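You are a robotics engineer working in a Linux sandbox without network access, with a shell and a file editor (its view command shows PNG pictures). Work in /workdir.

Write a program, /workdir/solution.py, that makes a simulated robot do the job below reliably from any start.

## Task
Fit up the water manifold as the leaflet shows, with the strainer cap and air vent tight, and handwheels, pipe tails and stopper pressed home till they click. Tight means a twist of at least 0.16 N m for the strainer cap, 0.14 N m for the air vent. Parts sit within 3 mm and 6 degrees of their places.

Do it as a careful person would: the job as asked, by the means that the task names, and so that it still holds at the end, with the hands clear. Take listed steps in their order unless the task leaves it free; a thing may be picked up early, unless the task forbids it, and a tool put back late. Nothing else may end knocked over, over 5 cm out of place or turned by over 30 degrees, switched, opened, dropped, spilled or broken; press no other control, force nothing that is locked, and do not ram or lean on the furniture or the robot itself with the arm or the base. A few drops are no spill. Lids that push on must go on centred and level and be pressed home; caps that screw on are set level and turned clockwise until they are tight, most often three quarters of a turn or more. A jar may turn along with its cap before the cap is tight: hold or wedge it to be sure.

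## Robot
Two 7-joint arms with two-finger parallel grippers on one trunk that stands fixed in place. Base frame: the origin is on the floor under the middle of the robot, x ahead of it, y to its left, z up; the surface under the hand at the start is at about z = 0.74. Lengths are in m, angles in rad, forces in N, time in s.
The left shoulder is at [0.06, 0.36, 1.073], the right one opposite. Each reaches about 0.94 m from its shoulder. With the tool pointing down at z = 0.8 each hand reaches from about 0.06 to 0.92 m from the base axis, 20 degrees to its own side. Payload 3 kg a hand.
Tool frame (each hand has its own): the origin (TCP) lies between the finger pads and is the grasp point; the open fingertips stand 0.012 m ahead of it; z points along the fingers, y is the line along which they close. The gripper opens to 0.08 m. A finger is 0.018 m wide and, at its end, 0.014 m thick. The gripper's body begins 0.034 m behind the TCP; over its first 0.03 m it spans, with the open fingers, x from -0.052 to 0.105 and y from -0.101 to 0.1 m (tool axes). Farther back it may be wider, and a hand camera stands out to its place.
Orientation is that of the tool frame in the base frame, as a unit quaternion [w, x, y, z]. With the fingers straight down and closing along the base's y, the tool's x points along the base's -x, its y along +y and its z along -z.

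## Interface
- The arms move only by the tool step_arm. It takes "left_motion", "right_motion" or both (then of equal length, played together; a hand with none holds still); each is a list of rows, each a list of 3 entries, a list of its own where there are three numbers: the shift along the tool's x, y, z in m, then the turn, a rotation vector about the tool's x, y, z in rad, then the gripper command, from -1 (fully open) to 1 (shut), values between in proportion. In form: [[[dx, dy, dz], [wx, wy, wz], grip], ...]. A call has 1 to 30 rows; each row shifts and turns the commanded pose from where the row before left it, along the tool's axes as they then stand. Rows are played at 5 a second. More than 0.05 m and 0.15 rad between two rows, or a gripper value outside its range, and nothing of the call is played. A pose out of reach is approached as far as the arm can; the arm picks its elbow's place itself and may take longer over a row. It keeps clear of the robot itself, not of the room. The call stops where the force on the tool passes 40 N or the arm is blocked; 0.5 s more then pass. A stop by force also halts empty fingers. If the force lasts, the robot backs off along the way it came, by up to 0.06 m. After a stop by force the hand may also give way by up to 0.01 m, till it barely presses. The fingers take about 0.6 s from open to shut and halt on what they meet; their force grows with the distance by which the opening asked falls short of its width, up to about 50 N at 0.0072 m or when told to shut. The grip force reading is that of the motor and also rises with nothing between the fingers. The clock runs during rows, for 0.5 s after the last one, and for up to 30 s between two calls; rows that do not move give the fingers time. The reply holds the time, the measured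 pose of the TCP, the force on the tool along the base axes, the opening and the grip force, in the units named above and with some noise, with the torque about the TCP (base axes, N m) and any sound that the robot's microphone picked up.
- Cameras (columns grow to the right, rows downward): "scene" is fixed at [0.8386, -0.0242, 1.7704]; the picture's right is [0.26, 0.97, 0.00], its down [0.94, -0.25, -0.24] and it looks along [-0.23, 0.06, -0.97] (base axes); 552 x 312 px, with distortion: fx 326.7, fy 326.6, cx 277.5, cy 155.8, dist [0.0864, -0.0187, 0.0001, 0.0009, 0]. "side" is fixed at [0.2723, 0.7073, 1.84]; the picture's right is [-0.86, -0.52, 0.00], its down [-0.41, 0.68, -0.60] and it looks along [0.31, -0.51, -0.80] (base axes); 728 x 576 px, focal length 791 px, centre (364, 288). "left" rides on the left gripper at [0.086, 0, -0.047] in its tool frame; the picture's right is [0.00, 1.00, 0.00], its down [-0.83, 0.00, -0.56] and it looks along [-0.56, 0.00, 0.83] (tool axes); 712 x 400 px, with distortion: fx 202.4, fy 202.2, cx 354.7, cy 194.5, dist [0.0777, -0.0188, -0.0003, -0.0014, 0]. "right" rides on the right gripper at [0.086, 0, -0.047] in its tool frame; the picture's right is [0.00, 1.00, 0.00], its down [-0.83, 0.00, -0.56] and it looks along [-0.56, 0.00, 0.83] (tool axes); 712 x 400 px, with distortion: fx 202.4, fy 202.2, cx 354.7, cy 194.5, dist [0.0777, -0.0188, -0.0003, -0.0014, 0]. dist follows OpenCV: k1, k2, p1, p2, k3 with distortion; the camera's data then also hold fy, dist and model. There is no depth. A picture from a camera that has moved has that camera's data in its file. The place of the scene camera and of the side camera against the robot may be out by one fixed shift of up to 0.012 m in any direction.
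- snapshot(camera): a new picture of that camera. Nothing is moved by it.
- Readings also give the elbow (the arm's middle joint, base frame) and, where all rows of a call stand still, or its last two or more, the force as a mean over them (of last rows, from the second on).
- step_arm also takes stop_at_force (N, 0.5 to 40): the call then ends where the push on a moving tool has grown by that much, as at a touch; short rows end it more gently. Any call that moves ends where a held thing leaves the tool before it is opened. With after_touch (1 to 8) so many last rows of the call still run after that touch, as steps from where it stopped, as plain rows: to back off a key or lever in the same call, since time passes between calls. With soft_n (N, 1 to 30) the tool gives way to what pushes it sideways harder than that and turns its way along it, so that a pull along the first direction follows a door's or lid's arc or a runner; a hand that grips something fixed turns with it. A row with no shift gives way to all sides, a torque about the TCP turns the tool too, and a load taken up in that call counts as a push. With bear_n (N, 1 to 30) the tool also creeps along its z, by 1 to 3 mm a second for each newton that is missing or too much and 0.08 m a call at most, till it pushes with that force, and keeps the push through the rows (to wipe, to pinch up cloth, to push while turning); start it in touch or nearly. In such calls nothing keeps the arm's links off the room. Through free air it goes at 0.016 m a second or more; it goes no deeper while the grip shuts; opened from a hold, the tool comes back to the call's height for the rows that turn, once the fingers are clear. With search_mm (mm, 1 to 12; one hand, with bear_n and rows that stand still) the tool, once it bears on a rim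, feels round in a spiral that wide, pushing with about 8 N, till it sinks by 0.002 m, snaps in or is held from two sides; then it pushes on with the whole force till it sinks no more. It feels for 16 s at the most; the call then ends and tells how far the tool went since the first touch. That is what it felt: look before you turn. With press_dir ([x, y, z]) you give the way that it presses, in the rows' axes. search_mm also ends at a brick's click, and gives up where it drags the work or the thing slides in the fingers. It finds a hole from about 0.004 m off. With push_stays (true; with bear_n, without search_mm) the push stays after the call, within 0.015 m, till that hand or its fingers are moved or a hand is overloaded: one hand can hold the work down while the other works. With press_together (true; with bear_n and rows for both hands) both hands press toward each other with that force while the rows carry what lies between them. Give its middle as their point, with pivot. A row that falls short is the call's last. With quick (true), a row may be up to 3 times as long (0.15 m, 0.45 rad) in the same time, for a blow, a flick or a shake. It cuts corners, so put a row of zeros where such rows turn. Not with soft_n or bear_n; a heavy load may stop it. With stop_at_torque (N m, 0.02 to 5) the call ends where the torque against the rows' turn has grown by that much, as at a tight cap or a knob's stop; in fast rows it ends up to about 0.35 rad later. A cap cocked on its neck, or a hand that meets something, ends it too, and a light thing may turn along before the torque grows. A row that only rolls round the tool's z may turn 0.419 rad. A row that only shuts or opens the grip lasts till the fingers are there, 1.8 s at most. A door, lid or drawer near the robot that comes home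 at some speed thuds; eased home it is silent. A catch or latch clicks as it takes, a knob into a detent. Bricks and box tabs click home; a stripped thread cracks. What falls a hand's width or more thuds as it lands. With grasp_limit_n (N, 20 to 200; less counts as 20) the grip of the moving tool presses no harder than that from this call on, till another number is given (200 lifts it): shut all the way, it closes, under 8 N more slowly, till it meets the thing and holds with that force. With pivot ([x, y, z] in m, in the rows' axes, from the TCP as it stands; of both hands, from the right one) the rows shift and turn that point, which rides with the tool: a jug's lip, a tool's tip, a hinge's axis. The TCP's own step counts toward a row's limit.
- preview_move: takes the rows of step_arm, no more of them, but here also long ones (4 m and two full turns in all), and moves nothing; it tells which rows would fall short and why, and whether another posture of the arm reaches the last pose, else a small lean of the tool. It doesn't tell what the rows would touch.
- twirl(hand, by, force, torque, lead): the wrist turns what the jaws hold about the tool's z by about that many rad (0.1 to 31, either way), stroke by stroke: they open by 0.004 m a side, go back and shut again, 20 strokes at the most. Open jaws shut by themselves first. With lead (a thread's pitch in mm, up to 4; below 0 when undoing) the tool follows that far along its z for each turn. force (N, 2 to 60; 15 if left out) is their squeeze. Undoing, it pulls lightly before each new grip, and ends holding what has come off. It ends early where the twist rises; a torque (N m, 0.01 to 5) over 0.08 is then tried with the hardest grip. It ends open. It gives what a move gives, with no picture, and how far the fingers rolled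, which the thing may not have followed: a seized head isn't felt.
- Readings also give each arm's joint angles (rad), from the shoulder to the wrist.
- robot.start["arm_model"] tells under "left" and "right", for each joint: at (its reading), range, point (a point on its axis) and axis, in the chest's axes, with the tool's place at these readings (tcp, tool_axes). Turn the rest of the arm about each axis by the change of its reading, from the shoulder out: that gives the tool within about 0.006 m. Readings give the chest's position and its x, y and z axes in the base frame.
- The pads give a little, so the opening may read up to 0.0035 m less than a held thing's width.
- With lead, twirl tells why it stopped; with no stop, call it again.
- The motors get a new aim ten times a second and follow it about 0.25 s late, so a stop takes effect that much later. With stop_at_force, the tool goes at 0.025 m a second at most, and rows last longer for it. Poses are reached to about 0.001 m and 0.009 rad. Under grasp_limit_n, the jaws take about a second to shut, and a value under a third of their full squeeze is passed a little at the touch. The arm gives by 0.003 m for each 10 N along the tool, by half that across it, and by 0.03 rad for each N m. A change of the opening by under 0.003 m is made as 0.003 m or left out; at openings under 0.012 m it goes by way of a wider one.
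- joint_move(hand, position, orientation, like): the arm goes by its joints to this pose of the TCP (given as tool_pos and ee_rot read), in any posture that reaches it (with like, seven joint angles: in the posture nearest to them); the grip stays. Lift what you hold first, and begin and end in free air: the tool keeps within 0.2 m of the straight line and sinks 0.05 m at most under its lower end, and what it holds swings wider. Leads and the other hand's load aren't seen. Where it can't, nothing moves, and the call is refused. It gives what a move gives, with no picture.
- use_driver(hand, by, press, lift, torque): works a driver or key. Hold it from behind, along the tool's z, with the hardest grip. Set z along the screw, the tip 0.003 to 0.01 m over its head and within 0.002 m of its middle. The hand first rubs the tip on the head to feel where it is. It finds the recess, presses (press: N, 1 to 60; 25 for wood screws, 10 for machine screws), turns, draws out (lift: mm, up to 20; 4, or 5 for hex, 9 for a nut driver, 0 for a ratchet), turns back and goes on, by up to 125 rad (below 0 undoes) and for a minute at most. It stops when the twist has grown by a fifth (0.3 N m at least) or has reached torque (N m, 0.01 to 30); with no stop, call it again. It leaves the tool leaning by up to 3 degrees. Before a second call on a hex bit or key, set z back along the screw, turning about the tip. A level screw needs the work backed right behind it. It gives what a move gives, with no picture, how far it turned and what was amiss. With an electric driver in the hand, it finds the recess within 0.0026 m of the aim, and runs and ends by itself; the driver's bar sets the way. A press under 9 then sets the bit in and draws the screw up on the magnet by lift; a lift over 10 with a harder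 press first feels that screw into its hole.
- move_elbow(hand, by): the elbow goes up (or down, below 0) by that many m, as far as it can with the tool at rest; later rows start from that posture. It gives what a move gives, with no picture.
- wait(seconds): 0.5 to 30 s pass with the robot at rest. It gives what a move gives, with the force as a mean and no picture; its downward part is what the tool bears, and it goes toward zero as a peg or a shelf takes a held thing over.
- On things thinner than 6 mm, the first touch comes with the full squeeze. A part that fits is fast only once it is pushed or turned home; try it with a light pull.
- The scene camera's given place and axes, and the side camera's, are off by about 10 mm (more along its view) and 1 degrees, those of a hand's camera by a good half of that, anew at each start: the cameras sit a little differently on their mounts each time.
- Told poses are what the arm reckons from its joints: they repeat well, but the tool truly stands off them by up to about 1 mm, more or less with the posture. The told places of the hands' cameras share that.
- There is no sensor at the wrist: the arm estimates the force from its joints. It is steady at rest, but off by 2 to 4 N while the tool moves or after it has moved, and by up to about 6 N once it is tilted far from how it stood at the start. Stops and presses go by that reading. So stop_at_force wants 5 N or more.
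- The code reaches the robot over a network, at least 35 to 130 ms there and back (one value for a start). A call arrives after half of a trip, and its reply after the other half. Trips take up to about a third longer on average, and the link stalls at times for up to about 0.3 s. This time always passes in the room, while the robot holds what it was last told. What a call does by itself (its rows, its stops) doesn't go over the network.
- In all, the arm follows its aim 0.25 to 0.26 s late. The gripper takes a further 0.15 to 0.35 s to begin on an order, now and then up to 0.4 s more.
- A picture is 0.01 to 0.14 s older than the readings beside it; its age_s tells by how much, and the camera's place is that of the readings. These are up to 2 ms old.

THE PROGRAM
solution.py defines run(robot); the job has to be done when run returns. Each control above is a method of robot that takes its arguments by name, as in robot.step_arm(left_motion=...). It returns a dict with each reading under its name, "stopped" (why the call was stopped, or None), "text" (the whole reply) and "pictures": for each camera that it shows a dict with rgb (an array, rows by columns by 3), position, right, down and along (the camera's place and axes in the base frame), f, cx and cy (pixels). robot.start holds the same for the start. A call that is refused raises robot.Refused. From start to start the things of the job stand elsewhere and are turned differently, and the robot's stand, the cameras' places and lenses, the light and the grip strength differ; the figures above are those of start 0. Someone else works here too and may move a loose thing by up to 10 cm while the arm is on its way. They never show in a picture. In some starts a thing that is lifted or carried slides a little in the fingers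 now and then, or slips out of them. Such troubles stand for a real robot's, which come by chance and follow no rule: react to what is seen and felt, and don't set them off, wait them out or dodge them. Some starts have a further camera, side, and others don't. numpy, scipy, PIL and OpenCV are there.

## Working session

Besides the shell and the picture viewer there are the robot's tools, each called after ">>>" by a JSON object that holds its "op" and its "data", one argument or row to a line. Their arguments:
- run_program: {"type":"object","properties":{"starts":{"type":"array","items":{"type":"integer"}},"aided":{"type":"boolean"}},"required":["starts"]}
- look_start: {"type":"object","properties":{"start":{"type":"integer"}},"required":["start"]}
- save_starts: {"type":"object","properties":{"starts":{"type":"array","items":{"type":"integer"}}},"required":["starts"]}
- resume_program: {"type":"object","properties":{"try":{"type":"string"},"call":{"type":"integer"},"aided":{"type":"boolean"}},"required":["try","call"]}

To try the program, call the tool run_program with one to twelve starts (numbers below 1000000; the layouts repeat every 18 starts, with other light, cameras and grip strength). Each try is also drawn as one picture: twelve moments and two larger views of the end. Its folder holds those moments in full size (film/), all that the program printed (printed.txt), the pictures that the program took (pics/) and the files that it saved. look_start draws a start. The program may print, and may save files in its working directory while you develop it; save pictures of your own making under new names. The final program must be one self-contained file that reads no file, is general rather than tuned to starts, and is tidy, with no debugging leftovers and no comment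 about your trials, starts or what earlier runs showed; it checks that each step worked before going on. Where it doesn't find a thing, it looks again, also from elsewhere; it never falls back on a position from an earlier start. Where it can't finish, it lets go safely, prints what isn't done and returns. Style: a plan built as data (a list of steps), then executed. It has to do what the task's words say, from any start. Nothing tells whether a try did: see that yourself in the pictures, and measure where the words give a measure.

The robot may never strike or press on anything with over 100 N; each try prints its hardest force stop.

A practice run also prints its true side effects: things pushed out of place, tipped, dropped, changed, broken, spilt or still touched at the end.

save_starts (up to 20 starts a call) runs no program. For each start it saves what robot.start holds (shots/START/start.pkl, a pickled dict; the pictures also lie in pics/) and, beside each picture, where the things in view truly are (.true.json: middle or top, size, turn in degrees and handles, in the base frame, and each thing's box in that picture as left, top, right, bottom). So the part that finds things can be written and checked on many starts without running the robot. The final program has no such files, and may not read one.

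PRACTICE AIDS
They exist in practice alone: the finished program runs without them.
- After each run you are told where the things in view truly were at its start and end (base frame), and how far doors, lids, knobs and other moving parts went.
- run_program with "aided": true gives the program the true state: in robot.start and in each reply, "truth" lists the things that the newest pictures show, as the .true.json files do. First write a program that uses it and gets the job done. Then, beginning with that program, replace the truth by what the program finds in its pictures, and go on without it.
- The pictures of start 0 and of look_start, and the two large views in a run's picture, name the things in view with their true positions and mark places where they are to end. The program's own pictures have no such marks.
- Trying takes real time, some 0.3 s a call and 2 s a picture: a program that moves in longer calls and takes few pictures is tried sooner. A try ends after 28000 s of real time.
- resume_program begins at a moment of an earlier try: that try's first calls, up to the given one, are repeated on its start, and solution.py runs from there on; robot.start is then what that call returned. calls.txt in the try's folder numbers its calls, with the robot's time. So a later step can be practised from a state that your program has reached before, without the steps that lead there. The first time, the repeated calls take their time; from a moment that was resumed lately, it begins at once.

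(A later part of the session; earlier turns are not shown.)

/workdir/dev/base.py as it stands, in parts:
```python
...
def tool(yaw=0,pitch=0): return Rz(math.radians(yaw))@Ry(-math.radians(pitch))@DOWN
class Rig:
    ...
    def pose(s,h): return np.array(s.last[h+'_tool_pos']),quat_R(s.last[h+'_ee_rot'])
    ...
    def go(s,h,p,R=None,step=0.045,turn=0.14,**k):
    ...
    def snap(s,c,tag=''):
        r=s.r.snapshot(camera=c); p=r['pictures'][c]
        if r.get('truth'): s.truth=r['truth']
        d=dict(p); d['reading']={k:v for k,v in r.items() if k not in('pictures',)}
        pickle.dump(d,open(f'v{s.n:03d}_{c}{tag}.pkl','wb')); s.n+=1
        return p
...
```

```bash
cd /workdir; grep -v " go " runs/006_start6/printed.txt | cut -c1-420
```

```text
   fine [0.664 0.319 0.804] {} t=5.3 p=[0.6636, 0.3195, 0.8041] F=[0.4, 0.9, -0.4] M=[-0.06, 0.08, 0.03] o=0.04 g=0.1 []
   grip 0 t=6.6 p=[0.6637, 0.3196, 0.804] F=[0.4, 0.8, -0.4] M=[-0.04, 0.08, 0.03] o=0.0197 g=43.1 []
   fine [0.6586 0.0534 0.866 ] {} t=11.1 p=[0.6579, 0.0538, 0.8656] F=[1.3, -1.5, -3.3] M=[0.27, 0.16, -0.07] o=0.0197 g=43.1 []
   fine [0.6586 0.0534 0.809 ] {'stop_at_force': 6} t=12.5 p=[0.6586, 0.0537, 0.8578] F=[1.2, 0.1, -2.4] M=[-0.05, 0.09, 0.08] o=0.0197 g=43.3 ['stopped in row 1 (left hand): FORCE']
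   grip 0.035 t=13.8 p=[0.6587, 0.0538, 0.8579] F=[1.4, 0.1, -2.4] M=[-0.06, 0.1, 0.08] o=0.0345 g=0.0 []
   fine [0.763 0.245 0.769] {} t=19.0 p=[0.7622, 0.2451, 0.7687] F=[1.5, -0.2, -1.1] M=[0.09, 0.0, -0.13] o=0.0597 g=0.1 []
   grip 0 t=20.4 p=[0.7623, 0.2456, 0.7689] F=[-1.0, -1.7, -1.5] M=[0.18, -0.18, -0.07] o=0.0377 g=43.2 []
   fine [0.6586 0.0534 0.848 ] {} t=25.0 p=[0.6582, 0.0531, 0.8477] F=[1.1, -2.5, -3.1] M=[0.28, 0.1, -0.06] o=0.0377 g=43.2 []
   fine [0.6586 0.0534 0.804 ] {'stop_at_force': 6} t=27.0 p=[0.6582, 0.0534, 0.8217] F=[2.9, -1.1, -6.8] M=[-0.07, 0.02, 0.0] o=0.0374 g=42.7 ['stopped in row 3 (left hand): FORCE']
   TRUTH [([0.659, 0.053, 0.816], -146.0, 0, [0.801, 0.832])]
twirl t=113.7 p=[0.6584, 0.0535, 0.8189] F=[0.1, -1.4, -1.4] M=[0.17, 0.04, -0.13] o=0.0574 g=0.0 ['fingers rolled: 19.234', 'strokes: 9', 'stopped: the twist at the wrist rose to the torque asked for']
   TRUTH [([0.659, 0.053, 0.812], 170.0, 0, [0.796, 0.827])]
   TRUTH [([0.623, -0.066, 0.776], -90.0, 0, [0.74, 0.813])]
   grip 0 t=118.5 p=[0.6574, 0.0547, 0.8201] F=[-5.1, 3.1, 3.2] M=[0.0, 0.07, 0.17] o=0.0371 g=40.4 []
[0.003, -0.693, 0.721, 0.001] t=120.0 p=[0.6574, 0.0547, 0.8201] F=[-5.1, 2.5, 3.1] M=[0.0, 0.05, 0.18] o=0.0371 g=40.6 []
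   TRUTH [([0.658, 0.054, 0.812], 168.0, 0, [0.796, 0.827])]
[0.003, -0.693, 0.721, 0.0] t=121.6 p=[0.6574, 0.0547, 0.8201] F=[-5.1, 2.7, 3.1] M=[-0.01, 0.03, 0.18] o=0.0371 g=40.2 []
   TRUTH [([0.658, 0.054, 0.812], 168.0, 0, [0.796, 0.827])]
[0.003, -0.692, 0.722, 0.0] t=123.2 p=[0.6574, 0.0547, 0.8201] F=[-5.2, 2.7, 3.3] M=[-0.01, 0.02, 0.12] o=0.0371 g=40.7 []
   TRUTH [([0.658, 0.054, 0.812], 168.0, 0, [0.796, 0.827])]
[0.003, -0.692, 0.722, 0.0] t=124.8 p=[0.6574, 0.0546, 0.8202] F=[-5.0, 2.7, 3.1] M=[-0.01, 0.01, 0.14] o=0.0371 g=40.3 []
   TRUTH [([0.658, 0.054, 0.812], 168.0, 0, [0.796, 0.827])]
[0.003, -0.692, 0.722, 0.0] t=126.7 p=[0.6574, 0.0546, 0.8202] F=[-5.0, 2.6, 3.2] M=[-0.02, 0.01, 0.1] o=0.0371 g=40.4 []
   TRUTH [([0.658, 0.054, 0.812], 168.0, 0, [0.796, 0.827])]
[0.003, -0.691, 0.722, 0.0] t=128.3 p=[0.6574, 0.0546, 0.8202] F=[-5.0, 2.6, 3.2] M=[-0.02, 0.02, 0.07] o=0.0371 g=40.9 []
   TRUTH [([0.658, 0.054, 0.812], 168.0, 0, [0.796, 0.827])]
[0.003, -0.691, 0.722, 0.0] t=129.8 p=[0.6575, 0.0546, 0.8202] F=[-5.0, 2.7, 3.2] M=[-0.03, 0.01, 0.06] o=0.0371 g=41.4 []
   TRUTH [([0.658, 0.054, 0.812], 168.0, 0, [0.796, 0.827])]
[0.003, -0.691, 0.722, 0.0] t=131.4 p=[0.6575, 0.0546, 0.8202] F=[-5.0, 2.7, 3.2] M=[-0.03, 0.0, 0.05] o=0.0371 g=40.1 []
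   TRUTH [([0.658, 0.054, 0.812], 168.0, 0, [0.796, 0.827])]
   TRUTH [([0.623, -0.066, 0.776], -90.0, 0, [0.74, 0.813])]
   grip 0.055 t=133.2 p=[0.6575, 0.0547, 0.8202] F=[1.2, -0.3, 0.4] M=[-0.03, 0.14, -0.1] o=0.0551 g=0.0 []
   fine [0.8207 0.198  0.764 ] {} t=138.5 p=[0.6604, 0.0542, 0.9297] F=[1.1, 1.0, -2.4] M=[-0.11, 0.03, -0.03] o=0.0452 g=0.1 ['left hand out of reach, approached as far as the arm can: row 1 (row 1: joint 7 at its end (1 is at the shoulder); short by 0.012 m and 0.14 rad)']
   grip 0 t=140.0 p=[0.6604, 0.0542, 0.9297] F=[1.2, 1.0, -2.3] M=[-0.11, 0.04, -0.03] o=0.0 g=33.5 []
   fine [ 0.55   -0.018   0.9426] {'stop_at_force': 10} t=149.4 p=[0.5495, -0.0172, 0.9421] F=[0.2, 0.5, 3.1] M=[-0.23, -0.13, 0.3] o=0.0449 g=0.0 []
   grip 0 t=151.4 p=[0.5497, -0.0175, 0.9422] F=[1.3, 1.5, 3.0] M=[-0.3, -0.01, 0.36] o=0.0 g=33.0 []
   grip 0.045 t=152.8 p=[0.6606, 0.0548, 0.9298] F=[1.4, -1.6, -0.4] M=[0.13, 0.29, -0.07] o=0.0449 g=0.0 []
   TRUTH [([0.821, 0.19, 0.762], 175.0, 90, [0.746, 0.779])]
[ 0.659  -0.1905  0.9229]
   fine [ 0.658  -0.1906  0.853 ] {} t=159.7 p=[0.6584, -0.1899, 0.8528] F=[-1.0, 1.6, -0.7] M=[-0.17, -0.1, 0.11] o=0.0 g=33.5 []
   fine [ 0.658  -0.1906  0.823 ] {'stop_at_force': 6} t=161.7 p=[0.6578, -0.191, 0.823] F=[-0.8, 0.3, 0.8] M=[-0.12, 0.0, 0.12] o=0.0 g=33.1 []
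   TRUTH [([0.821, 0.19, 0.762], 175.0, 90, [0.746, 0.779])]
   still {'bear_n': 8, 'search_mm': 3} t=166.5 p=[0.6564, -0.188, 0.8166] F=[-1.5, -0.7, -0.9] M=[-0.01, -0.09, 0.0] o=0.0 g=34.2 ['the right tool went since the first touch: [-0.0015, 0.0023, 0.0]', 'stops so far: 1, the hardest at 40 N', 'stopped in row 2 (right hand): the force on the tool passed its limit at 40 N (the readings are from after the stop); the commanded pose is now the measured one']
   TRUTH [([0.821, 0.19, 0.762], 175.0, 90, [0.746, 0.779])]
   TRUTH [([0.623, -0.066, 0.776], -90.0, 0, [0.74, 0.813])]
twirl t=169.0 p=[0.6565, -0.188, 0.8166] F=[-1.5, -0.5, -0.9] M=[-0.02, -0.1, 0.0] o=0.0 g=0.2 ['stops so far: 1, the hardest at 40 N', 'fingers rolled: 0.0', 'strokes: 0', 'stopped: the jaws are shut, and hold nothing']
   TRUTH [([0.821, 0.19, 0.762], 175.0, 90, [0.746, 0.779])]
   TRUTH [([0.623, -0.066, 0.776], -90.0, 0, [0.74, 0.813])]
   grip 0 t=171.9 p=[0.6566, -0.1882, 0.8167] F=[0.5, 0.8, 0.2] M=[-0.2, 0.05, 0.1] o=0.0 g=0.0 ['stops so far: 1, the hardest at 40 N']
[0.001, -0.311, 0.95, 0.002] t=173.3 p=[0.6566, -0.1883, 0.8166] F=[-0.6, -0.6, -1.0] M=[-0.09, -0.02, 0.1] o=0.0 g=0.0 ['stops so far: 1, the hardest at 40 N']
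   TRUTH [([0.821, 0.19, 0.762], 175.0, 90, [0.746, 0.779])]
[0.001, -0.285, 0.959, 0.002] t=175.0 p=[0.6568, -0.1878, 0.8166] F=[-2.1, -0.2, -2.2] M=[-0.14, -0.16, 0.13] o=0.0 g=0.1 ['stops so far: 1, the hardest at 40 N']
   TRUTH [([0.821, 0.19, 0.762], 175.0, 90, [0.746, 0.779])]
[0.002, -0.255, 0.967, 0.002] t=176.6 p=[0.6568, -0.1879, 0.8168] F=[-1.9, 1.1, -0.4] M=[-0.26, -0.07, 0.17] o=0.0 g=0.1 ['stops so far: 1, the hardest at 40 N']
   TRUTH [([0.821, 0.19, 0.762], 175.0, 90, [0.746, 0.779])]
[0.002, -0.228, 0.974, 0.002] t=178.4 p=[0.6571, -0.1882, 0.8167] F=[-2.8, -0.4, 2.1] M=[-0.1, -0.23, 0.12] o=0.0 g=0.0 ['stops so far: 1, the hardest at 40 N']
   TRUTH [([0.821, 0.19, 0.762], 175.0, 90, [0.746, 0.779])]
[-0.001, -0.197, 0.98, 0.002] t=180.0 p=[0.6569, -0.1884, 0.8167] F=[-1.9, -0.1, 2.0] M=[-0.06, -0.14, 0.11] o=0.0 g=0.1 ['stops so far: 1, the hardest at 40 N']
   TRUTH [([0.821, 0.19, 0.762], 175.0, 90, [0.746, 0.779])]
[-0.001, -0.169, 0.986, 0.002] t=181.6 p=[0.6569, -0.1884, 0.8168] F=[-0.2, 0.7, 0.9] M=[-0.14, 0.02, 0.09] o=0.0 g=0.0 ['stops so far: 1, the hardest at 40 N']
   TRUTH [([0.821, 0.19, 0.762], 175.0, 90, [0.746, 0.779])]
[-0.001, -0.137, 0.991, 0.003] t=183.1 p=[0.6569, -0.1884, 0.8168] F=[-1.4, 1.7, 1.3] M=[-0.24, -0.08, 0.11] o=0.0 g=0.2 ['stops so far: 1, the hardest at 40 N']
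   TRUTH [([0.821, 0.19, 0.762], 175.0, 90, [0.746, 0.779])]
[-0.001, -0.106, 0.994, 0.0] t=184.7 p=[0.657, -0.188, 0.8167] F=[-0.9, 0.5, 1.3] M=[-0.08, -0.08, 0.11] o=0.0 g=0.1 ['stops so far: 1, the hardest at 40 N']
   TRUTH [([0.821, 0.19, 0.762], 175.0, 90, [0.746, 0.779])]
   TRUTH [([0.623, -0.066, 0.776], -90.0, 0, [0.74, 0.813])]
   grip 0.045 t=186.4 p=[0.657, -0.1881, 0.8167] F=[-1.0, 0.4, 1.2] M=[-0.08, -0.1, 0.1] o=0.0444 g=0.0 ['stops so far: 1, the hardest at 40 N']
   fine [ 0.5881 -0.0944  0.7985] {'stop_at_force': 10} t=194.8 p=[0.5876, -0.0943, 0.8176] F=[-2.9, -0.8, 3.1] M=[0.01, -0.07, 0.12] o=0.0444 g=0.1 ['stops so far: 1, the hardest at 40 N', 'stopped in row 6 (right hand): FORCE']
   grip 0 t=196.0 p=[0.5877, -0.0944, 0.8177] F=[-1.9, -0.8, 1.8] M=[0.06, -0.08, 0.13] o=0.0 g=26.1 ['stops so far: 1, the hardest at 40 N']
   fine [ 0.5697 -0.0944  0.8177] {'stop_at_force': 30} t=197.4 p=[0.5699, -0.095, 0.8176] F=[-0.7, 2.0, 1.9] M=[-0.09, 0.02, 0.04] o=0.0 g=27.4 ['stops so far: 1, the hardest at 40 N']
   TRUTH [([0.623, -0.066, 0.776], -90.0, 0, [0.74, 0.813])]
   fine [ 0.5519 -0.095   0.8176] {'stop_at_force': 30} t=198.9 p=[0.5514, -0.0951, 0.8177] F=[-1.2, 1.0, 0.9] M=[0.06, -0.13, 0.07] o=0.0 g=27.0 ['stops so far: 1, the hardest at 40 N']
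   TRUTH [([0.623, -0.066, 0.776], -90.0, 0, [0.74, 0.813])]
   fine [ 0.5334 -0.0951  0.8177] {'stop_at_force': 30} t=200.4 p=[0.534, -0.095, 0.8176] F=[0.2, 2.0, 1.2] M=[-0.12, 0.05, 0.11] o=0.0 g=26.7 ['stops so far: 1, the hardest at 40 N']
   TRUTH [([0.623, -0.066, 0.776], -90.0, 0, [0.74, 0.813])]
   fine [ 0.516  -0.095   0.8176] {'stop_at_force': 30} t=202.0 p=[0.5163, -0.0951, 0.8176] F=[-0.2, 0.7, 1.0] M=[-0.02, 0.04, 0.06] o=0.0 g=26.0 ['stops so far: 1, the hardest at 40 N']
   TRUTH [([0.623, -0.066, 0.776], -90.0, 0, [0.74, 0.813])]
   grip 0.045 t=203.4 p=[0.516, -0.0951, 0.8176] F=[0.4, 0.7, 1.0] M=[-0.05, 0.04, 0.07] o=0.0452 g=0.1 ['stops so far: 1, the hardest at 40 N']
```

```bash
cd /workdir; cat > dev/e6.py <<'EOF'
def run(robot):
    g=Rig(robot); truth={}
    def note():
        for t in g.truth or []: truth[(t['name'],tuple(np.round(t['centre'],2)))]=t
    note()
    g.go('right',[0.45,-0.5,1.05],tool())
    for h,s in (('left',1),('right',-1)):
        for x,y,z,yaw,pitch in ((0.55,0.42,0.95,0,-30),(0.70,0.42,0.95,0,-5),(0.68,0.32,0.95,70,-20),(0.68,0.22,0.95,-80,-15),(0.55,0.10,0.95,-40,-25),(0.68,0.06,0.95,0,0),(0.55,0.2,0.93,60,10)):
            g.go(h,[x,s*y,z],tool(s*yaw,pitch)); g.snap(h,'_sur'); note()
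        rng=np.random.default_rng(int(robot.start['left_tool_pos'][0]*1e4))
        for t in list(truth.values()):
            c=np.array(t['centre']); d=c[:2]-[0.06,0.36*s]
            if t['name'] in (('handwheel','strainer','strainer cap','air vent') if s>0 else ('blanking stopper','pipe tail')):
                if t['name']=='pipe tail' and rng.random()<0.6: continue
                k=min(1,0.77/np.linalg.norm(d)); p=np.r_[np.array([0.06,0.36*s])+d*k,0.835 if s>0 else 0.875]
                g.go(h,g.pose(h)[0]*[1,1,0]+[0,0,0.88]); g.go(h,p,tool(rng.uniform(-70,70))); g.snap(h,'_near'); note()
        g.go(h,g.pose(h)[0]+[-0.03,0,0.1]); g.go(h,[0.45,0.5*s,1.05],tool())
    pickle.dump(list(truth.values()),open('truth.pkl','wb'))
EOF
sed 's/^        print(h,.go.*$//' dev/base.py > tmp/b.py; cat tmp/b.py dev/e6.py > solution.py; df -h /workdir | tail -1
```

```text
/dev/vda        252G  1.7G   80G   3% /
```

>>> {"op": "run_program", "data": {
  "starts": [18,19,20,21,22,23,24,25,26],
  "aided": true
}}

```text
start 18: the program ran to its end; ended at 76 s after 63 calls; force stops 0; side effects: none; picture: runs/007_start18/film.png
truly, at the start (base frame, m): water manifold middle [0.77, -0.012, 0.776], turned 98.0 degrees; strainer middle [0.808, 0.264, 0.776], turned -117.0 degrees; strainer cap middle [0.731, 0.248, 0.763], turned -21.0 degrees; air vent middle [0.64, 0.331, 0.762], turned -91.0 degrees; handwheel middle [0.858, 0.231, 0.761], turned -133.0 degrees; pipe tail middle [0.755, -0.39, 0.798], turned -90.0 degrees; handwheel middle [0.723, 0.344, 0.761], turned 88.0 degrees; pipe tail middle [0.675, -0.26, 0.798], turned -90.0 degrees; handwheel middle [0.653, 0.381, 0.761], turned -148.0 degrees; pipe tail middle [0.755, -0.26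, 0.798], turned -90.0 degrees; handwheel middle [0.823, 0.32, 0.761], turned -47.0 degrees; blanking stopper middle [0.693, -0.358, 0.758], turned 12.0 degrees; pipe board middle [0.755, -0.32, 0.752], turned -90.0 degrees; valve parts board middle [0.755, 0.315, 0.744], turned -96.0 degrees
truly, at the end (base frame, m): water manifold middle [0.77, -0.012, 0.776], turned 98.0 degrees; strainer middle [0.808, 0.264, 0.776], turned -117.0 degrees; strainer cap middle [0.731, 0.248, 0.763], turned -21.0 degrees; air vent middle [0.64, 0.331, 0.762], turned -91.0 degrees; handwheel middle [0.858, 0.231, 0.761], turned -133.0 degrees; pipe tail middle [0.755, -0.39, 0.798], turned -90.0 degrees; handwheel middle [0.723, 0.344, 0.761], turned 88.0 degrees; pipe tail middle [0.675, -0.26, 0.798], turned -90.0 degrees; handwheel middle [0.653, 0.381, 0.761], turned -148.0 degrees; pipe tail middle [0.755, -0.26, 0.798], turned -90.0 degrees; handwheel middle [0.823, 0.32, 0.761], turned -47.0 degrees; blanking stopper middle [0.693, -0.358, 0.758], turned 12.0 degrees; orange work t-shirt middle [0.712, -0.619, 0.784], its own corners (two of the hem, then the upper outer ends) [[0.72, -0.712, 0.743], [0.694, -0.608, 0.742], [0.841, -0.699, 0.752], [0.653, -0.687, 0.741]], the middle of its top edge [0.744, -0.508, 0.745], 12% lying open

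start 19: the program ran to its end; ended at 76 s after 63 calls; force stops 0; side effects: none; picture: runs/007_start19/film.png
truly, at the start (base frame, m): water manifold middle [0.659, -0.146, 0.776], turned -9.0 degrees; strainer middle [0.734, 0.236, 0.776], turned -83.0 degrees; strainer cap middle [0.742, 0.166, 0.763], turned -83.0 degrees; air vent middle [0.807, 0.299, 0.754], turned 118.0 degrees; handwheel middle [0.584, -0.021, 0.753], turned 85.0 degrees; pipe tail middle [0.69, -0.498, 0.798], turned -94.0 degrees; handwheel middle [0.686, 0.218, 0.761], turned 26.0 degrees; pipe tail middle [0.62, -0.362, 0.798], turned -94.0 degrees; handwheel middle [0.739, 0.374, 0.753], turned -78.0 degrees; pipe tail middle [0.7, -0.368, 0.798], turned -94.0 degrees; handwheel middle [0.649, 0.147, 0.761], turned 102.0 degrees; blanking stopper middle [0.644, -0.466, 0.759], turned 24.0 degrees; pipe board middle [0.695, -0.428, 0.752], turned -94.0 degrees; valve parts board middle [0.677, 0.163, 0.744], turned -83.0 degrees; leaflet middle [0.97, -0.083, 0.873], turned -91.0 degrees
truly, at the end (base frame, m): water manifold middle [0.659, -0.146, 0.776], turned -9.0 degrees; strainer middle [0.734, 0.236, 0.776], turned -83.0 degrees; strainer cap middle [0.742, 0.166, 0.763], turned -83.0 degrees; air vent middle [0.807, 0.299, 0.754], turned 118.0 degrees; handwheel middle [0.584, -0.021, 0.753], turned 85.0 degrees; pipe tail middle [0.69, -0.498, 0.798], turned -94.0 degrees; handwheel middle [0.686, 0.218, 0.761], turned 26.0 degrees; pipe tail middle [0.62, -0.362, 0.798], turned -94.0 degrees; handwheel middle [0.739, 0.374, 0.753], turned -78.0 degrees; pipe tail middle [0.7, -0.368, 0.798], turned -94.0 degrees; handwheel middle [0.649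, 0.147, 0.761], turned 102.0 degrees; blanking stopper middle [0.644, -0.466, 0.759], turned 24.0 degrees; pipe board middle [0.695, -0.428, 0.752], turned -94.0 degrees; orange work t-shirt middle [0.662, -0.719, 0.784], its own corners (two of the hem, then the upper outer ends) [[0.67, -0.812, 0.743], [0.644, -0.708, 0.742], [0.791, -0.799, 0.752], [0.603, -0.787, 0.741]], the middle of its top edge [0.694, -0.608, 0.745], 12% lying open

start 20: the program ran to its end; ended at 60 s after 57 calls; force stops 0; side effects: none; picture: runs/007_start20/film.png
truly, at the start (base frame, m): water manifold middle [0.568, -0.051, 0.776], turned -4.0 degrees; strainer middle [0.651, 0.263, 0.776], turned -18.0 degrees; strainer cap middle [0.709, 0.258, 0.763], turned 160.0 degrees; air vent middle [0.627, 0.134, 0.762], turned 160.0 degrees; handwheel middle [0.481, 0.1, 0.753], turned 86.0 degrees; pipe tail middle [0.665, -0.45, 0.798], turned -81.0 degrees; handwheel middle [0.64, 0.305, 0.761], turned -91.0 degrees; pipe tail middle [0.565, -0.335, 0.798], turned -81.0 degrees; handwheel middle [0.769, 0.296, 0.761], turned 143.0 degrees; pipe tail middle [0.644, -0.322, 0.798], turned -81.0 degrees; handwheel middle [0.695, 0.194, 0.761], turned -118.0 degrees; blanking stopper middle [0.612, -0.41, 0.759], turned 69.0 degrees; pipe board middle [0.653, -0.381, 0.752], turned -81.0 degrees; valve parts board middle [0.65, 0.245, 0.744], turned -91.0 degrees
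truly, at the end (base frame, m): water manifold middle [0.568, -0.051, 0.776], turned -4.0 degrees; strainer middle [0.651, 0.263, 0.776], turned -18.0 degrees; strainer cap middle [0.709, 0.258, 0.763], turned 160.0 degrees; air vent middle [0.627, 0.134, 0.762], turned 160.0 degrees; handwheel middle [0.481, 0.1, 0.753], turned 86.0 degrees; pipe tail middle [0.665, -0.45, 0.798], turned -81.0 degrees; handwheel middle [0.64, 0.305, 0.761], turned -91.0 degrees; pipe tail middle [0.565, -0.335, 0.798], turned -81.0 degrees; handwheel middle [0.769, 0.296, 0.761], turned 143.0 degrees; pipe tail middle [0.644, -0.322, 0.798], turned -81.0 degrees; handwheel middle [0.695, 0.194, 0.761], turned -118.0 degrees; blanking stopper middle [0.612, -0.41, 0.759], turned 69.0 degrees; orange work t-shirt middle [0.612, -0.668, 0.784], its own corners (two of the hem, then the upper outer ends) [[0.62, -0.762, 0.743], [0.594, -0.658, 0.742], [0.741, -0.749, 0.752], [0.553, -0.737, 0.741]], the middle of its top edge [0.644, -0.558, 0.745], 12% lying open; pipe board middle [0.653, -0.381, 0.752], turned -81.0 degrees; valve parts board middle [0.65, 0.245, 0.744], turned -91.0 degrees

start 21: the program ran to its end; ended at 79 s after 66 calls; force stops 0; side effects: none; picture: runs/007_start21/film.png
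truly, at the start (base frame, m): water manifold middle [0.601, -0.013, 0.776], turned 161.0 degrees; strainer middle [0.693, 0.343, 0.776], turned -69.0 degrees; strainer cap middle [0.7, 0.281, 0.763], turned -14.0 degrees; air vent middle [0.753, 0.319, 0.762], turned 8.0 degrees; handwheel middle [0.597, 0.397, 0.761], turned -61.0 degrees; pipe tail middle [0.619, -0.407, 0.798], turned -102.0 degrees; handwheel middle [0.652, 0.36, 0.761], turned -89.0 degrees; pipe tail middle [0.568, -0.263, 0.798], turned -102.0 degrees; handwheel middle [0.867, 0.314, 0.753], turned -62.0 degrees; pipe tail middle [0.646, -0.28, 0.798], turned -102.0 degrees; handwheel middle [0.597, 0.285, 0.761], turned -34.0 degrees; blanking stopper middle [0.632, -0.319, 0.759], turned -17.0 degrees; pipe board middle [0.634, -0.339, 0.752], turned -102.0 degrees; valve parts board middle [0.663, 0.3, 0.744], turned -89.0 degrees; leaflet middle [0.92, -0.034, 0.873], turned -91.0 degrees
truly, at the end (base frame, m): water manifold middle [0.601, -0.013, 0.776], turned 161.0 degrees; strainer middle [0.693, 0.343, 0.776], turned -69.0 degrees; strainer cap middle [0.7, 0.281, 0.763], turned -14.0 degrees; air vent middle [0.753, 0.319, 0.762], turned 8.0 degrees; handwheel middle [0.597, 0.397, 0.761], turned -61.0 degrees; pipe tail middle [0.619, -0.407, 0.798], turned -102.0 degrees; handwheel middle [0.652, 0.36, 0.761], turned -89.0 degrees; pipe tail middle [0.568, -0.263, 0.798], turned -102.0 degrees; handwheel middle [0.867, 0.314, 0.753], turned -62.0 degrees; pipe tail middle [0.646, -0.28, 0.798], turned -102.0 degrees; handwheel middle [0.597, 0.285, 0.761], turned -34.0 degrees; blanking stopper middle [0.632, -0.319, 0.759], turned -17.0 degrees; orange work t-shirt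 middle [0.612, -0.618, 0.784], its own corners (two of the hem, then the upper outer ends) [[0.62, -0.712, 0.743], [0.594, -0.608, 0.742], [0.741, -0.699, 0.752], [0.553, -0.687, 0.741]], the middle of its top edge [0.644, -0.508, 0.745], 12% lying open; pipe board middle [0.634, -0.339, 0.752], turned -102.0 degrees; valve parts board middle [0.663, 0.3, 0.744], turned -89.0 degrees

start 22: the program ran to its end; ended at 68 s after 60 calls; force stops 0; side effects: none; picture: runs/007_start22/film.png
truly, at the start (base frame, m): water manifold middle [0.594, -0.152, 0.776], turned -168.0 degrees; strainer middle [0.681, 0.092, 0.776], turned -57.0 degrees; strainer cap middle [0.591, 0.213, 0.763], turned 112.0 degrees; air vent middle [0.598, 0.299, 0.754], turned -103.0 degrees; handwheel middle [0.417, 0.03, 0.753], turned 117.0 degrees; pipe tail middle [0.636, -0.548, 0.798], turned -96.0 degrees; handwheel middle [0.646, 0.21, 0.761], turned -86.0 degrees; pipe tail middle [0.57, -0.41, 0.798], turned -96.0 degrees; handwheel middle [0.627, 0.033, 0.761], turned 45.0 degrees; pipe tail middle [0.649, -0.419, 0.798], turned -96.0 degrees; handwheel middle [0.6, 0.108, 0.761], turned 118.0 degrees; blanking stopper middle [0.612, -0.498, 0.759], turned -18.0 degrees; valve parts board middle [0.659, 0.15, 0.744], turned -86.0 degrees; pipe board middle [0.643, -0.478, 0.752], turned -96.0 degrees
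truly, at the end (base frame, m): water manifold middle [0.594, -0.152, 0.776], turned -168.0 degrees; strainer middle [0.681, 0.092, 0.776], turned -57.0 degrees; strainer cap middle [0.591, 0.213, 0.763], turned 112.0 degrees; air vent middle [0.598, 0.299, 0.754], turned -103.0 degrees; handwheel middle [0.417, 0.03, 0.753], turned 117.0 degrees; pipe tail middle [0.636, -0.548, 0.798], turned -96.0 degrees; handwheel middle [0.646, 0.21, 0.761], turned -86.0 degrees; pipe tail middle [0.57, -0.41, 0.798], turned -96.0 degrees; handwheel middle [0.627, 0.033, 0.761], turned 45.0 degrees; pipe tail middle [0.649, -0.419, 0.798], turned -96.0 degrees; handwheel middle [0.6, 0.108, 0.761], turned 118.0 degrees; blanking stopper middle [0.612, -0.498, 0.759], turned -18.0 degrees; pipe board middle [0.643, -0.478, 0.752], turned -96.0 degrees; orange work t-shirt middle [0.612, -0.768, 0.784], its own corners (two of the hem, then the upper outer ends) [[0.62, -0.862, 0.743], [0.594, -0.758, 0.742], [0.741, -0.849, 0.752], [0.553, -0.837, 0.741]], the middle of its top edge [0.644, -0.658, 0.745], 12% lying open

start 23: the program ran to its end; ended at 79 s after 63 calls; force stops 0; side effects: none; picture: runs/007_start23/film.png
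truly, at the start (base frame, m): water manifold middle [0.598, -0.178, 0.776], turned 166.0 degrees; strainer middle [0.683, 0.14, 0.776], turned -53.0 degrees; strainer cap middle [0.601, 0.087, 0.763], turned -169.0 degrees; air vent middle [0.802, 0.139, 0.756], turned -18.0 degrees; handwheel middle [0.565, 0.27, 0.753], turned 75.0 degrees; pipe tail middle [0.622, -0.546, 0.798], turned -94.0 degrees; handwheel middle [0.591, 0.166, 0.761], turned -93.0 degrees; pipe tail middle [0.552, -0.41, 0.798], turned -94.0 degrees; handwheel middle [0.466, -0.01, 0.753], turned 40.0 degrees; pipe tail middle [0.632, -0.416, 0.798], turned -94.0 degrees; handwheel middle [0.664, 0.084, 0.761], turned -140.0 degrees; blanking stopper middle [0.673, -0.459, 0.759], turned 132.0 degrees; valve parts board middle [0.659, 0.099, 0.744], turned -89.0 degrees; pipe board middle [0.627, -0.476, 0.752], turned -94.0 degrees
truly, at the end (base frame, m): water manifold middle [0.598, -0.178, 0.776], turned 166.0 degrees; strainer middle [0.683, 0.14, 0.776], turned -53.0 degrees; strainer cap middle [0.601, 0.087, 0.763], turned -169.0 degrees; air vent middle [0.802, 0.139, 0.756], turned -18.0 degrees; handwheel middle [0.565, 0.27, 0.753], turned 75.0 degrees; pipe tail middle [0.622, -0.546, 0.798], turned -94.0 degrees; handwheel middle [0.591, 0.166, 0.761], turned -93.0 degrees; pipe tail middle [0.552, -0.41, 0.798], turned -94.0 degrees; handwheel middle [0.466, -0.01, 0.753], turned 40.0 degrees; pipe tail middle [0.632, -0.416, 0.798], turned -94.0 degrees; handwheel middle [0.664, 0.084, 0.761], turned -140.0 degrees; blanking stopper middle [0.673, -0.459, 0.759], turned 132.0 degrees; pipe board middle [0.627, -0.476, 0.752], turned -94.0 degrees; orange work t-shirt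 middle [0.612, -0.768, 0.784], its own corners (two of the hem, then the upper outer ends) [[0.62, -0.862, 0.743], [0.594, -0.758, 0.742], [0.741, -0.849, 0.752], [0.553, -0.837, 0.741]], the middle of its top edge [0.644, -0.658, 0.745], 12% lying open

start 24: the program ran to its end; ended at 78 s after 63 calls; force stops 0; side effects: none; picture: runs/007_start24/film.png
truly, at the start (base frame, m): water manifold middle [0.623, -0.066, 0.776], turned -90.0 degrees; strainer middle [0.664, 0.319, 0.776], turned -31.0 degrees; strainer cap middle [0.763, 0.245, 0.763], turned -144.0 degrees; air vent middle [0.824, 0.19, 0.762], turned 98.0 degrees; handwheel middle [0.822, 0.439, 0.753], turned -42.0 degrees; pipe tail middle [0.681, -0.479, 0.798], turned -82.0 degrees; handwheel middle [0.753, 0.319, 0.761], turned -125.0 degrees; pipe tail middle [0.582, -0.363, 0.798], turned -82.0 degrees; handwheel middle [0.567, 0.235, 0.753], turned 2.0 degrees; pipe tail middle [0.662, -0.351, 0.798], turned -82.0 degrees; handwheel middle [0.656, 0.274, 0.761], turned -103.0 degrees; blanking stopper middle [0.722, -0.411, 0.759], turned -169.0 degrees; valve parts board middle [0.714, 0.265, 0.744], turned -93.0 degrees; pipe board middle [0.67, -0.41, 0.752], turned -82.0 degrees; leaflet middle [0.967, -0.121, 0.873], turned -91.0 degrees
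truly, at the end (base frame, m): water manifold middle [0.623, -0.066, 0.776], turned -90.0 degrees; strainer middle [0.664, 0.319, 0.776], turned -31.0 degrees; strainer cap middle [0.763, 0.245, 0.763], turned -144.0 degrees; air vent middle [0.824, 0.19, 0.762], turned 98.0 degrees; handwheel middle [0.822, 0.439, 0.753], turned -42.0 degrees; pipe tail middle [0.681, -0.479, 0.798], turned -82.0 degrees; handwheel middle [0.753, 0.319, 0.761], turned -125.0 degrees; pipe tail middle [0.582, -0.363, 0.798], turned -82.0 degrees; handwheel middle [0.567, 0.235, 0.753], turned 2.0 degrees; pipe tail middle [0.662, -0.351, 0.798], turned -82.0 degrees; handwheel middle [0.656, 0.274, 0.761], turned -103.0 degrees; blanking stopper middle [0.722, -0.411, 0.759], turned -169.0 degrees; orange work t-shirt middle [0.662, -0.669, 0.784], its own corners (two of the hem, then the upper outer ends) [[0.67, -0.762, 0.743], [0.644, -0.658, 0.742], [0.791, -0.749, 0.752], [0.603, -0.737, 0.741]], the middle of its top edge [0.694, -0.558, 0.745], 12% lying open; pipe board middle [0.67, -0.41, 0.752], turned -82.0 degrees

start 25: the program ran to its end; ended at 78 s after 63 calls; force stops 0; side effects: none; picture: runs/007_start25/film.png
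truly, at the start (base frame, m): water manifold middle [0.691, -0.09, 0.776], turned -22.0 degrees; strainer middle [0.773, 0.275, 0.776], turned -157.0 degrees; strainer cap middle [0.785, 0.204, 0.763], turned 97.0 degrees; air vent middle [0.846, 0.25, 0.762], turned 130.0 degrees; handwheel middle [0.663, 0.089, 0.761], turned -9.0 degrees; pipe tail middle [0.738, -0.473, 0.798], turned -91.0 degrees; handwheel middle [0.69, 0.272, 0.761], turned -87.0 degrees; pipe tail middle [0.66, -0.342, 0.798], turned -91.0 degrees; handwheel middle [0.624, 0.236, 0.761], turned 55.0 degrees; pipe tail middle [0.74, -0.343, 0.798], turned -91.0 degrees; handwheel middle [0.695, 0.203, 0.761], turned -81.0 degrees; blanking stopper middle [0.715, -0.389, 0.758], turned 72.0 degrees; valve parts board middle [0.739, 0.216, 0.744], turned -81.0 degrees; pipe board middle [0.739, -0.403, 0.752], turned -91.0 degrees
truly, at the end (base frame, m): water manifold middle [0.691, -0.09, 0.776], turned -22.0 degrees; strainer middle [0.773, 0.275, 0.776], turned -157.0 degrees; strainer cap middle [0.785, 0.204, 0.763], turned 97.0 degrees; air vent middle [0.846, 0.25, 0.762], turned 130.0 degrees; handwheel middle [0.663, 0.089, 0.761], turned -9.0 degrees; pipe tail middle [0.738, -0.473, 0.798], turned -91.0 degrees; handwheel middle [0.69, 0.272, 0.761], turned -87.0 degrees; pipe tail middle [0.66, -0.342, 0.798], turned -91.0 degrees; handwheel middle [0.624, 0.236, 0.761], turned 55.0 degrees; pipe tail middle [0.74, -0.343, 0.798], turned -91.0 degrees; handwheel middle [0.695, 0.203, 0.761], turned -81.0 degrees; blanking stopper middle [0.715, -0.389, 0.758], turned 72.0 degrees; orange work t-shirt middle [0.712, -0.669, 0.784], its own corners (two of the hem, then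 the upper outer ends) [[0.72, -0.762, 0.743], [0.694, -0.658, 0.742], [0.841, -0.749, 0.752], [0.653, -0.737, 0.741]], the middle of its top edge [0.744, -0.558, 0.745], 12% lying open; pipe board middle [0.739, -0.403, 0.752], turned -91.0 degrees

start 26: the program ran to its end; ended at 76 s after 60 calls; force stops 0; side effects: none; picture: runs/007_start26/film.png
truly, at the start (base frame, m): water manifold middle [0.639, -0.152, 0.776], turned -83.0 degrees; strainer middle [0.707, 0.205, 0.776], turned 14.0 degrees; strainer cap middle [0.586, 0.208, 0.763], turned 87.0 degrees; air vent middle [0.606, 0.29, 0.756], turned 127.0 degrees; handwheel middle [0.755, 0.21, 0.761], turned 76.0 degrees; pipe tail middle [0.619, -0.585, 0.798], turned -99.0 degrees; handwheel middle [0.664, 0.192, 0.761], turned -4.0 degrees; pipe tail middle [0.56, -0.444, 0.798], turned -99.0 degrees; handwheel middle [0.74, 0.104, 0.761], turned 67.0 degrees; pipe tail middle [0.639, -0.456, 0.798], turned -99.0 degrees; handwheel middle [0.613, 0.112, 0.761], turned -113.0 degrees; blanking stopper middle [0.669, -0.486, 0.758], turned 179.0 degrees; valve parts board middle [0.655, 0.15, 0.744], turned -90.0 degrees; pipe board middle [0.63, -0.516, 0.752], turned -99.0 degrees; leaflet middle [0.917, -0.146, 0.873], turned -91.0 degrees
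truly, at the end (base frame, m): water manifold middle [0.639, -0.152, 0.776], turned -83.0 degrees; strainer middle [0.707, 0.205, 0.776], turned 14.0 degrees; strainer cap middle [0.586, 0.208, 0.763], turned 87.0 degrees; air vent middle [0.606, 0.29, 0.756], turned 127.0 degrees; handwheel middle [0.755, 0.21, 0.761], turned 76.0 degrees; pipe tail middle [0.619, -0.585, 0.798], turned -99.0 degrees; handwheel middle [0.664, 0.192, 0.761], turned -4.0 degrees; pipe tail middle [0.56, -0.444, 0.798], turned -99.0 degrees; handwheel middle [0.74, 0.104, 0.761], turned 67.0 degrees; pipe tail middle [0.639, -0.456, 0.798], turned -99.0 degrees; handwheel middle [0.613, 0.112, 0.761], turned -113.0 degrees; blanking stopper middle [0.669, -0.486, 0.758], turned 179.0 degrees; pipe board middle [0.63, -0.516, 0.752], turned -99.0 degrees; orange work t-shirt middle [0.612, -0.769, 0.784], its own corners (two of the hem, then the upper outer ends) [[0.62, -0.862, 0.743], [0.594, -0.758, 0.742], [0.741, -0.849, 0.752], [0.553, -0.837, 0.741]], the middle of its top edge [0.644, -0.658, 0.745], 12% lying open
```

```bash
cd /workdir; ls; ls dev runs tmp; cat dev/base.py
```

```text
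dev
pics
runs
shots
solution.py
start0
tmp
dev:
base.py
cal0.py
e1.py
e2.py
e3.py
e4.py
e5.py
e6.py
geo0.py
geo1.py
geo2.py
mont.py
pk.py

runs:
002_start0
003_start6
004_start6
005_start6
006_start6
007_start18
007_start19
007_start20
007_start21
007_start22
007_start23
007_start24
007_start25
007_start26

tmp:
a.png
b.png
b.py
c.png
cal6.npy
m0.png
m1.png
x.py
import math, time, pickle
import numpy as np, cv2
from scipy.spatial.transform import Rotation as Rot

def quat_R(q): return Rot.from_quat([q[1],q[2],q[3],q[0]]).as_matrix()
def R_quat(R):
    q=Rot.from_matrix(R).as_quat(); return [float(q[3]),float(q[0]),float(q[1]),float(q[2])]
def rv(v): return Rot.from_rotvec(np.asarray(v,float)).as_matrix()
def logR(R): return Rot.from_matrix(R).as_rotvec()
DOWN=np.diag([-1.,1.,-1.])
def Rz(a): return rv([0,0,a])
def Ry(a): return rv([0,a,0])
def Rx(a): return rv([a,0,0])
def tool(yaw=0,pitch=0): return Rz(math.radians(yaw))@Ry(-math.radians(pitch))@DOWN
class Rig:
    def __init__(s,robot):
        s.r=robot; s.last=robot.start; s.grip={'left':-1,'right':-1}; s.n=0; s.truth=robot.start.get('truth')
    def pose(s,h): return np.array(s.last[h+'_tool_pos']),quat_R(s.last[h+'_ee_rot'])
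    def call(s,name,**k):
        s.last=getattr(s.r,name)(**k)
        if s.last.get('truth'): s.truth=s.last['truth']
        return s.last
    def rows(s,h,p,R,step=0.045,turn=0.14):
        p0,R0=s.pose(h); p=np.array(p,float)
        w=logR(R0.T@R); n=max(1,math.ceil(max(np.linalg.norm(p-p0)/step,np.linalg.norm(w)/turn)))
        out=[]
        for i in range(n):
            Ri=R0@rv(w*i/n)
            out.append([(Ri.T@(p-p0)/n).tolist(),(w/n).tolist(),s.grip[h]])
        return out
    def go(s,h,p,R=None,step=0.045,turn=0.14,**k):
        if R is None: R=s.pose(h)[1]
        rows=s.rows(h,p,R,step,turn)
        for i in range(0,len(rows),30):
            r=s.call('step_arm',**{h+'_motion':rows[i:i+30]},**k)
            if r['stopped']: print('STOP',r['stopped']); break
        p1,R1=s.pose(h)
        print(h,'go',np.round(p,4),'err',np.round((p1-p)*1000,1),np.round(np.degrees(logR(R.T@R1)),2),'t',r['time'],'F',r[h+'_contact_force'],list(r.get('pictures',{})))
        return r
    def setgrip(s,h,g,**k):
        s.grip[h]=g
        return s.call('step_arm',**{h+'_motion':[[[0,0,0],[0,0,0],g]]},**k)
    def snap(s,c,tag=''):
        r=s.r.snapshot(camera=c); p=r['pictures'][c]
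        if r.get('truth'): s.truth=r['truth']
        d=dict(p); d['reading']={k:v for k,v in r.items() if k not in('pictures',)}
        pickle.dump(d,open(f'v{s.n:03d}_{c}{tag}.pkl','wb')); s.n+=1
        return p
def brief(r,h):
    t=[l for l in r['text'].split('\n') if not l.startswith(('left_','right_','chest','time')) and 'joints allow' not in l]; t=[l.replace('the force on the tool changed by as much as was asked; the commanded pose now lies on the row\'s line, as far along as the tool got','FORCE') for l in t]
    return f"t={r['time']} p={r[h+'_tool_pos']} F={r[h+'_contact_force']} M={r[h+'_moment']} o={r[h+'_opening']} g={r[h+'_finger_force']} {t}"
def gw(w): return float(np.clip(1-2*w/0.08,-1,1))
def still(g,h,n,**k):
    r=g.call('step_arm',**{h+'_motion':[[[0,0,0],[0,0,0],g.grip[h]]]*n},**k); print('   still',k,brief(r,h)); return r
def fine(g,h,p,R=None,**k):
    if R is None: R=g.pose(h)[1]
    rows=g.rows(h,p,R,k.pop('step',0.02))+[[[0,0,0],[0,0,0],g.grip[h]]]*k.pop('rest',1)
    r=g.call('step_arm',**{h+'_motion':rows},**k); print('   fine',np.round(p,4),k,brief(r,h)); return r
def shut(g,h,w=0,**k):
    r=g.setgrip(h,gw(w),**k); print('   grip',w,brief(r,h)); return r
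def tr(g,name):
    g.snap('scene'); print('   TRUTH',[(t['centre'],t['yaw'],t['tilt'],t['foot_top_z']) for t in g.truth if t['name']==name])
```

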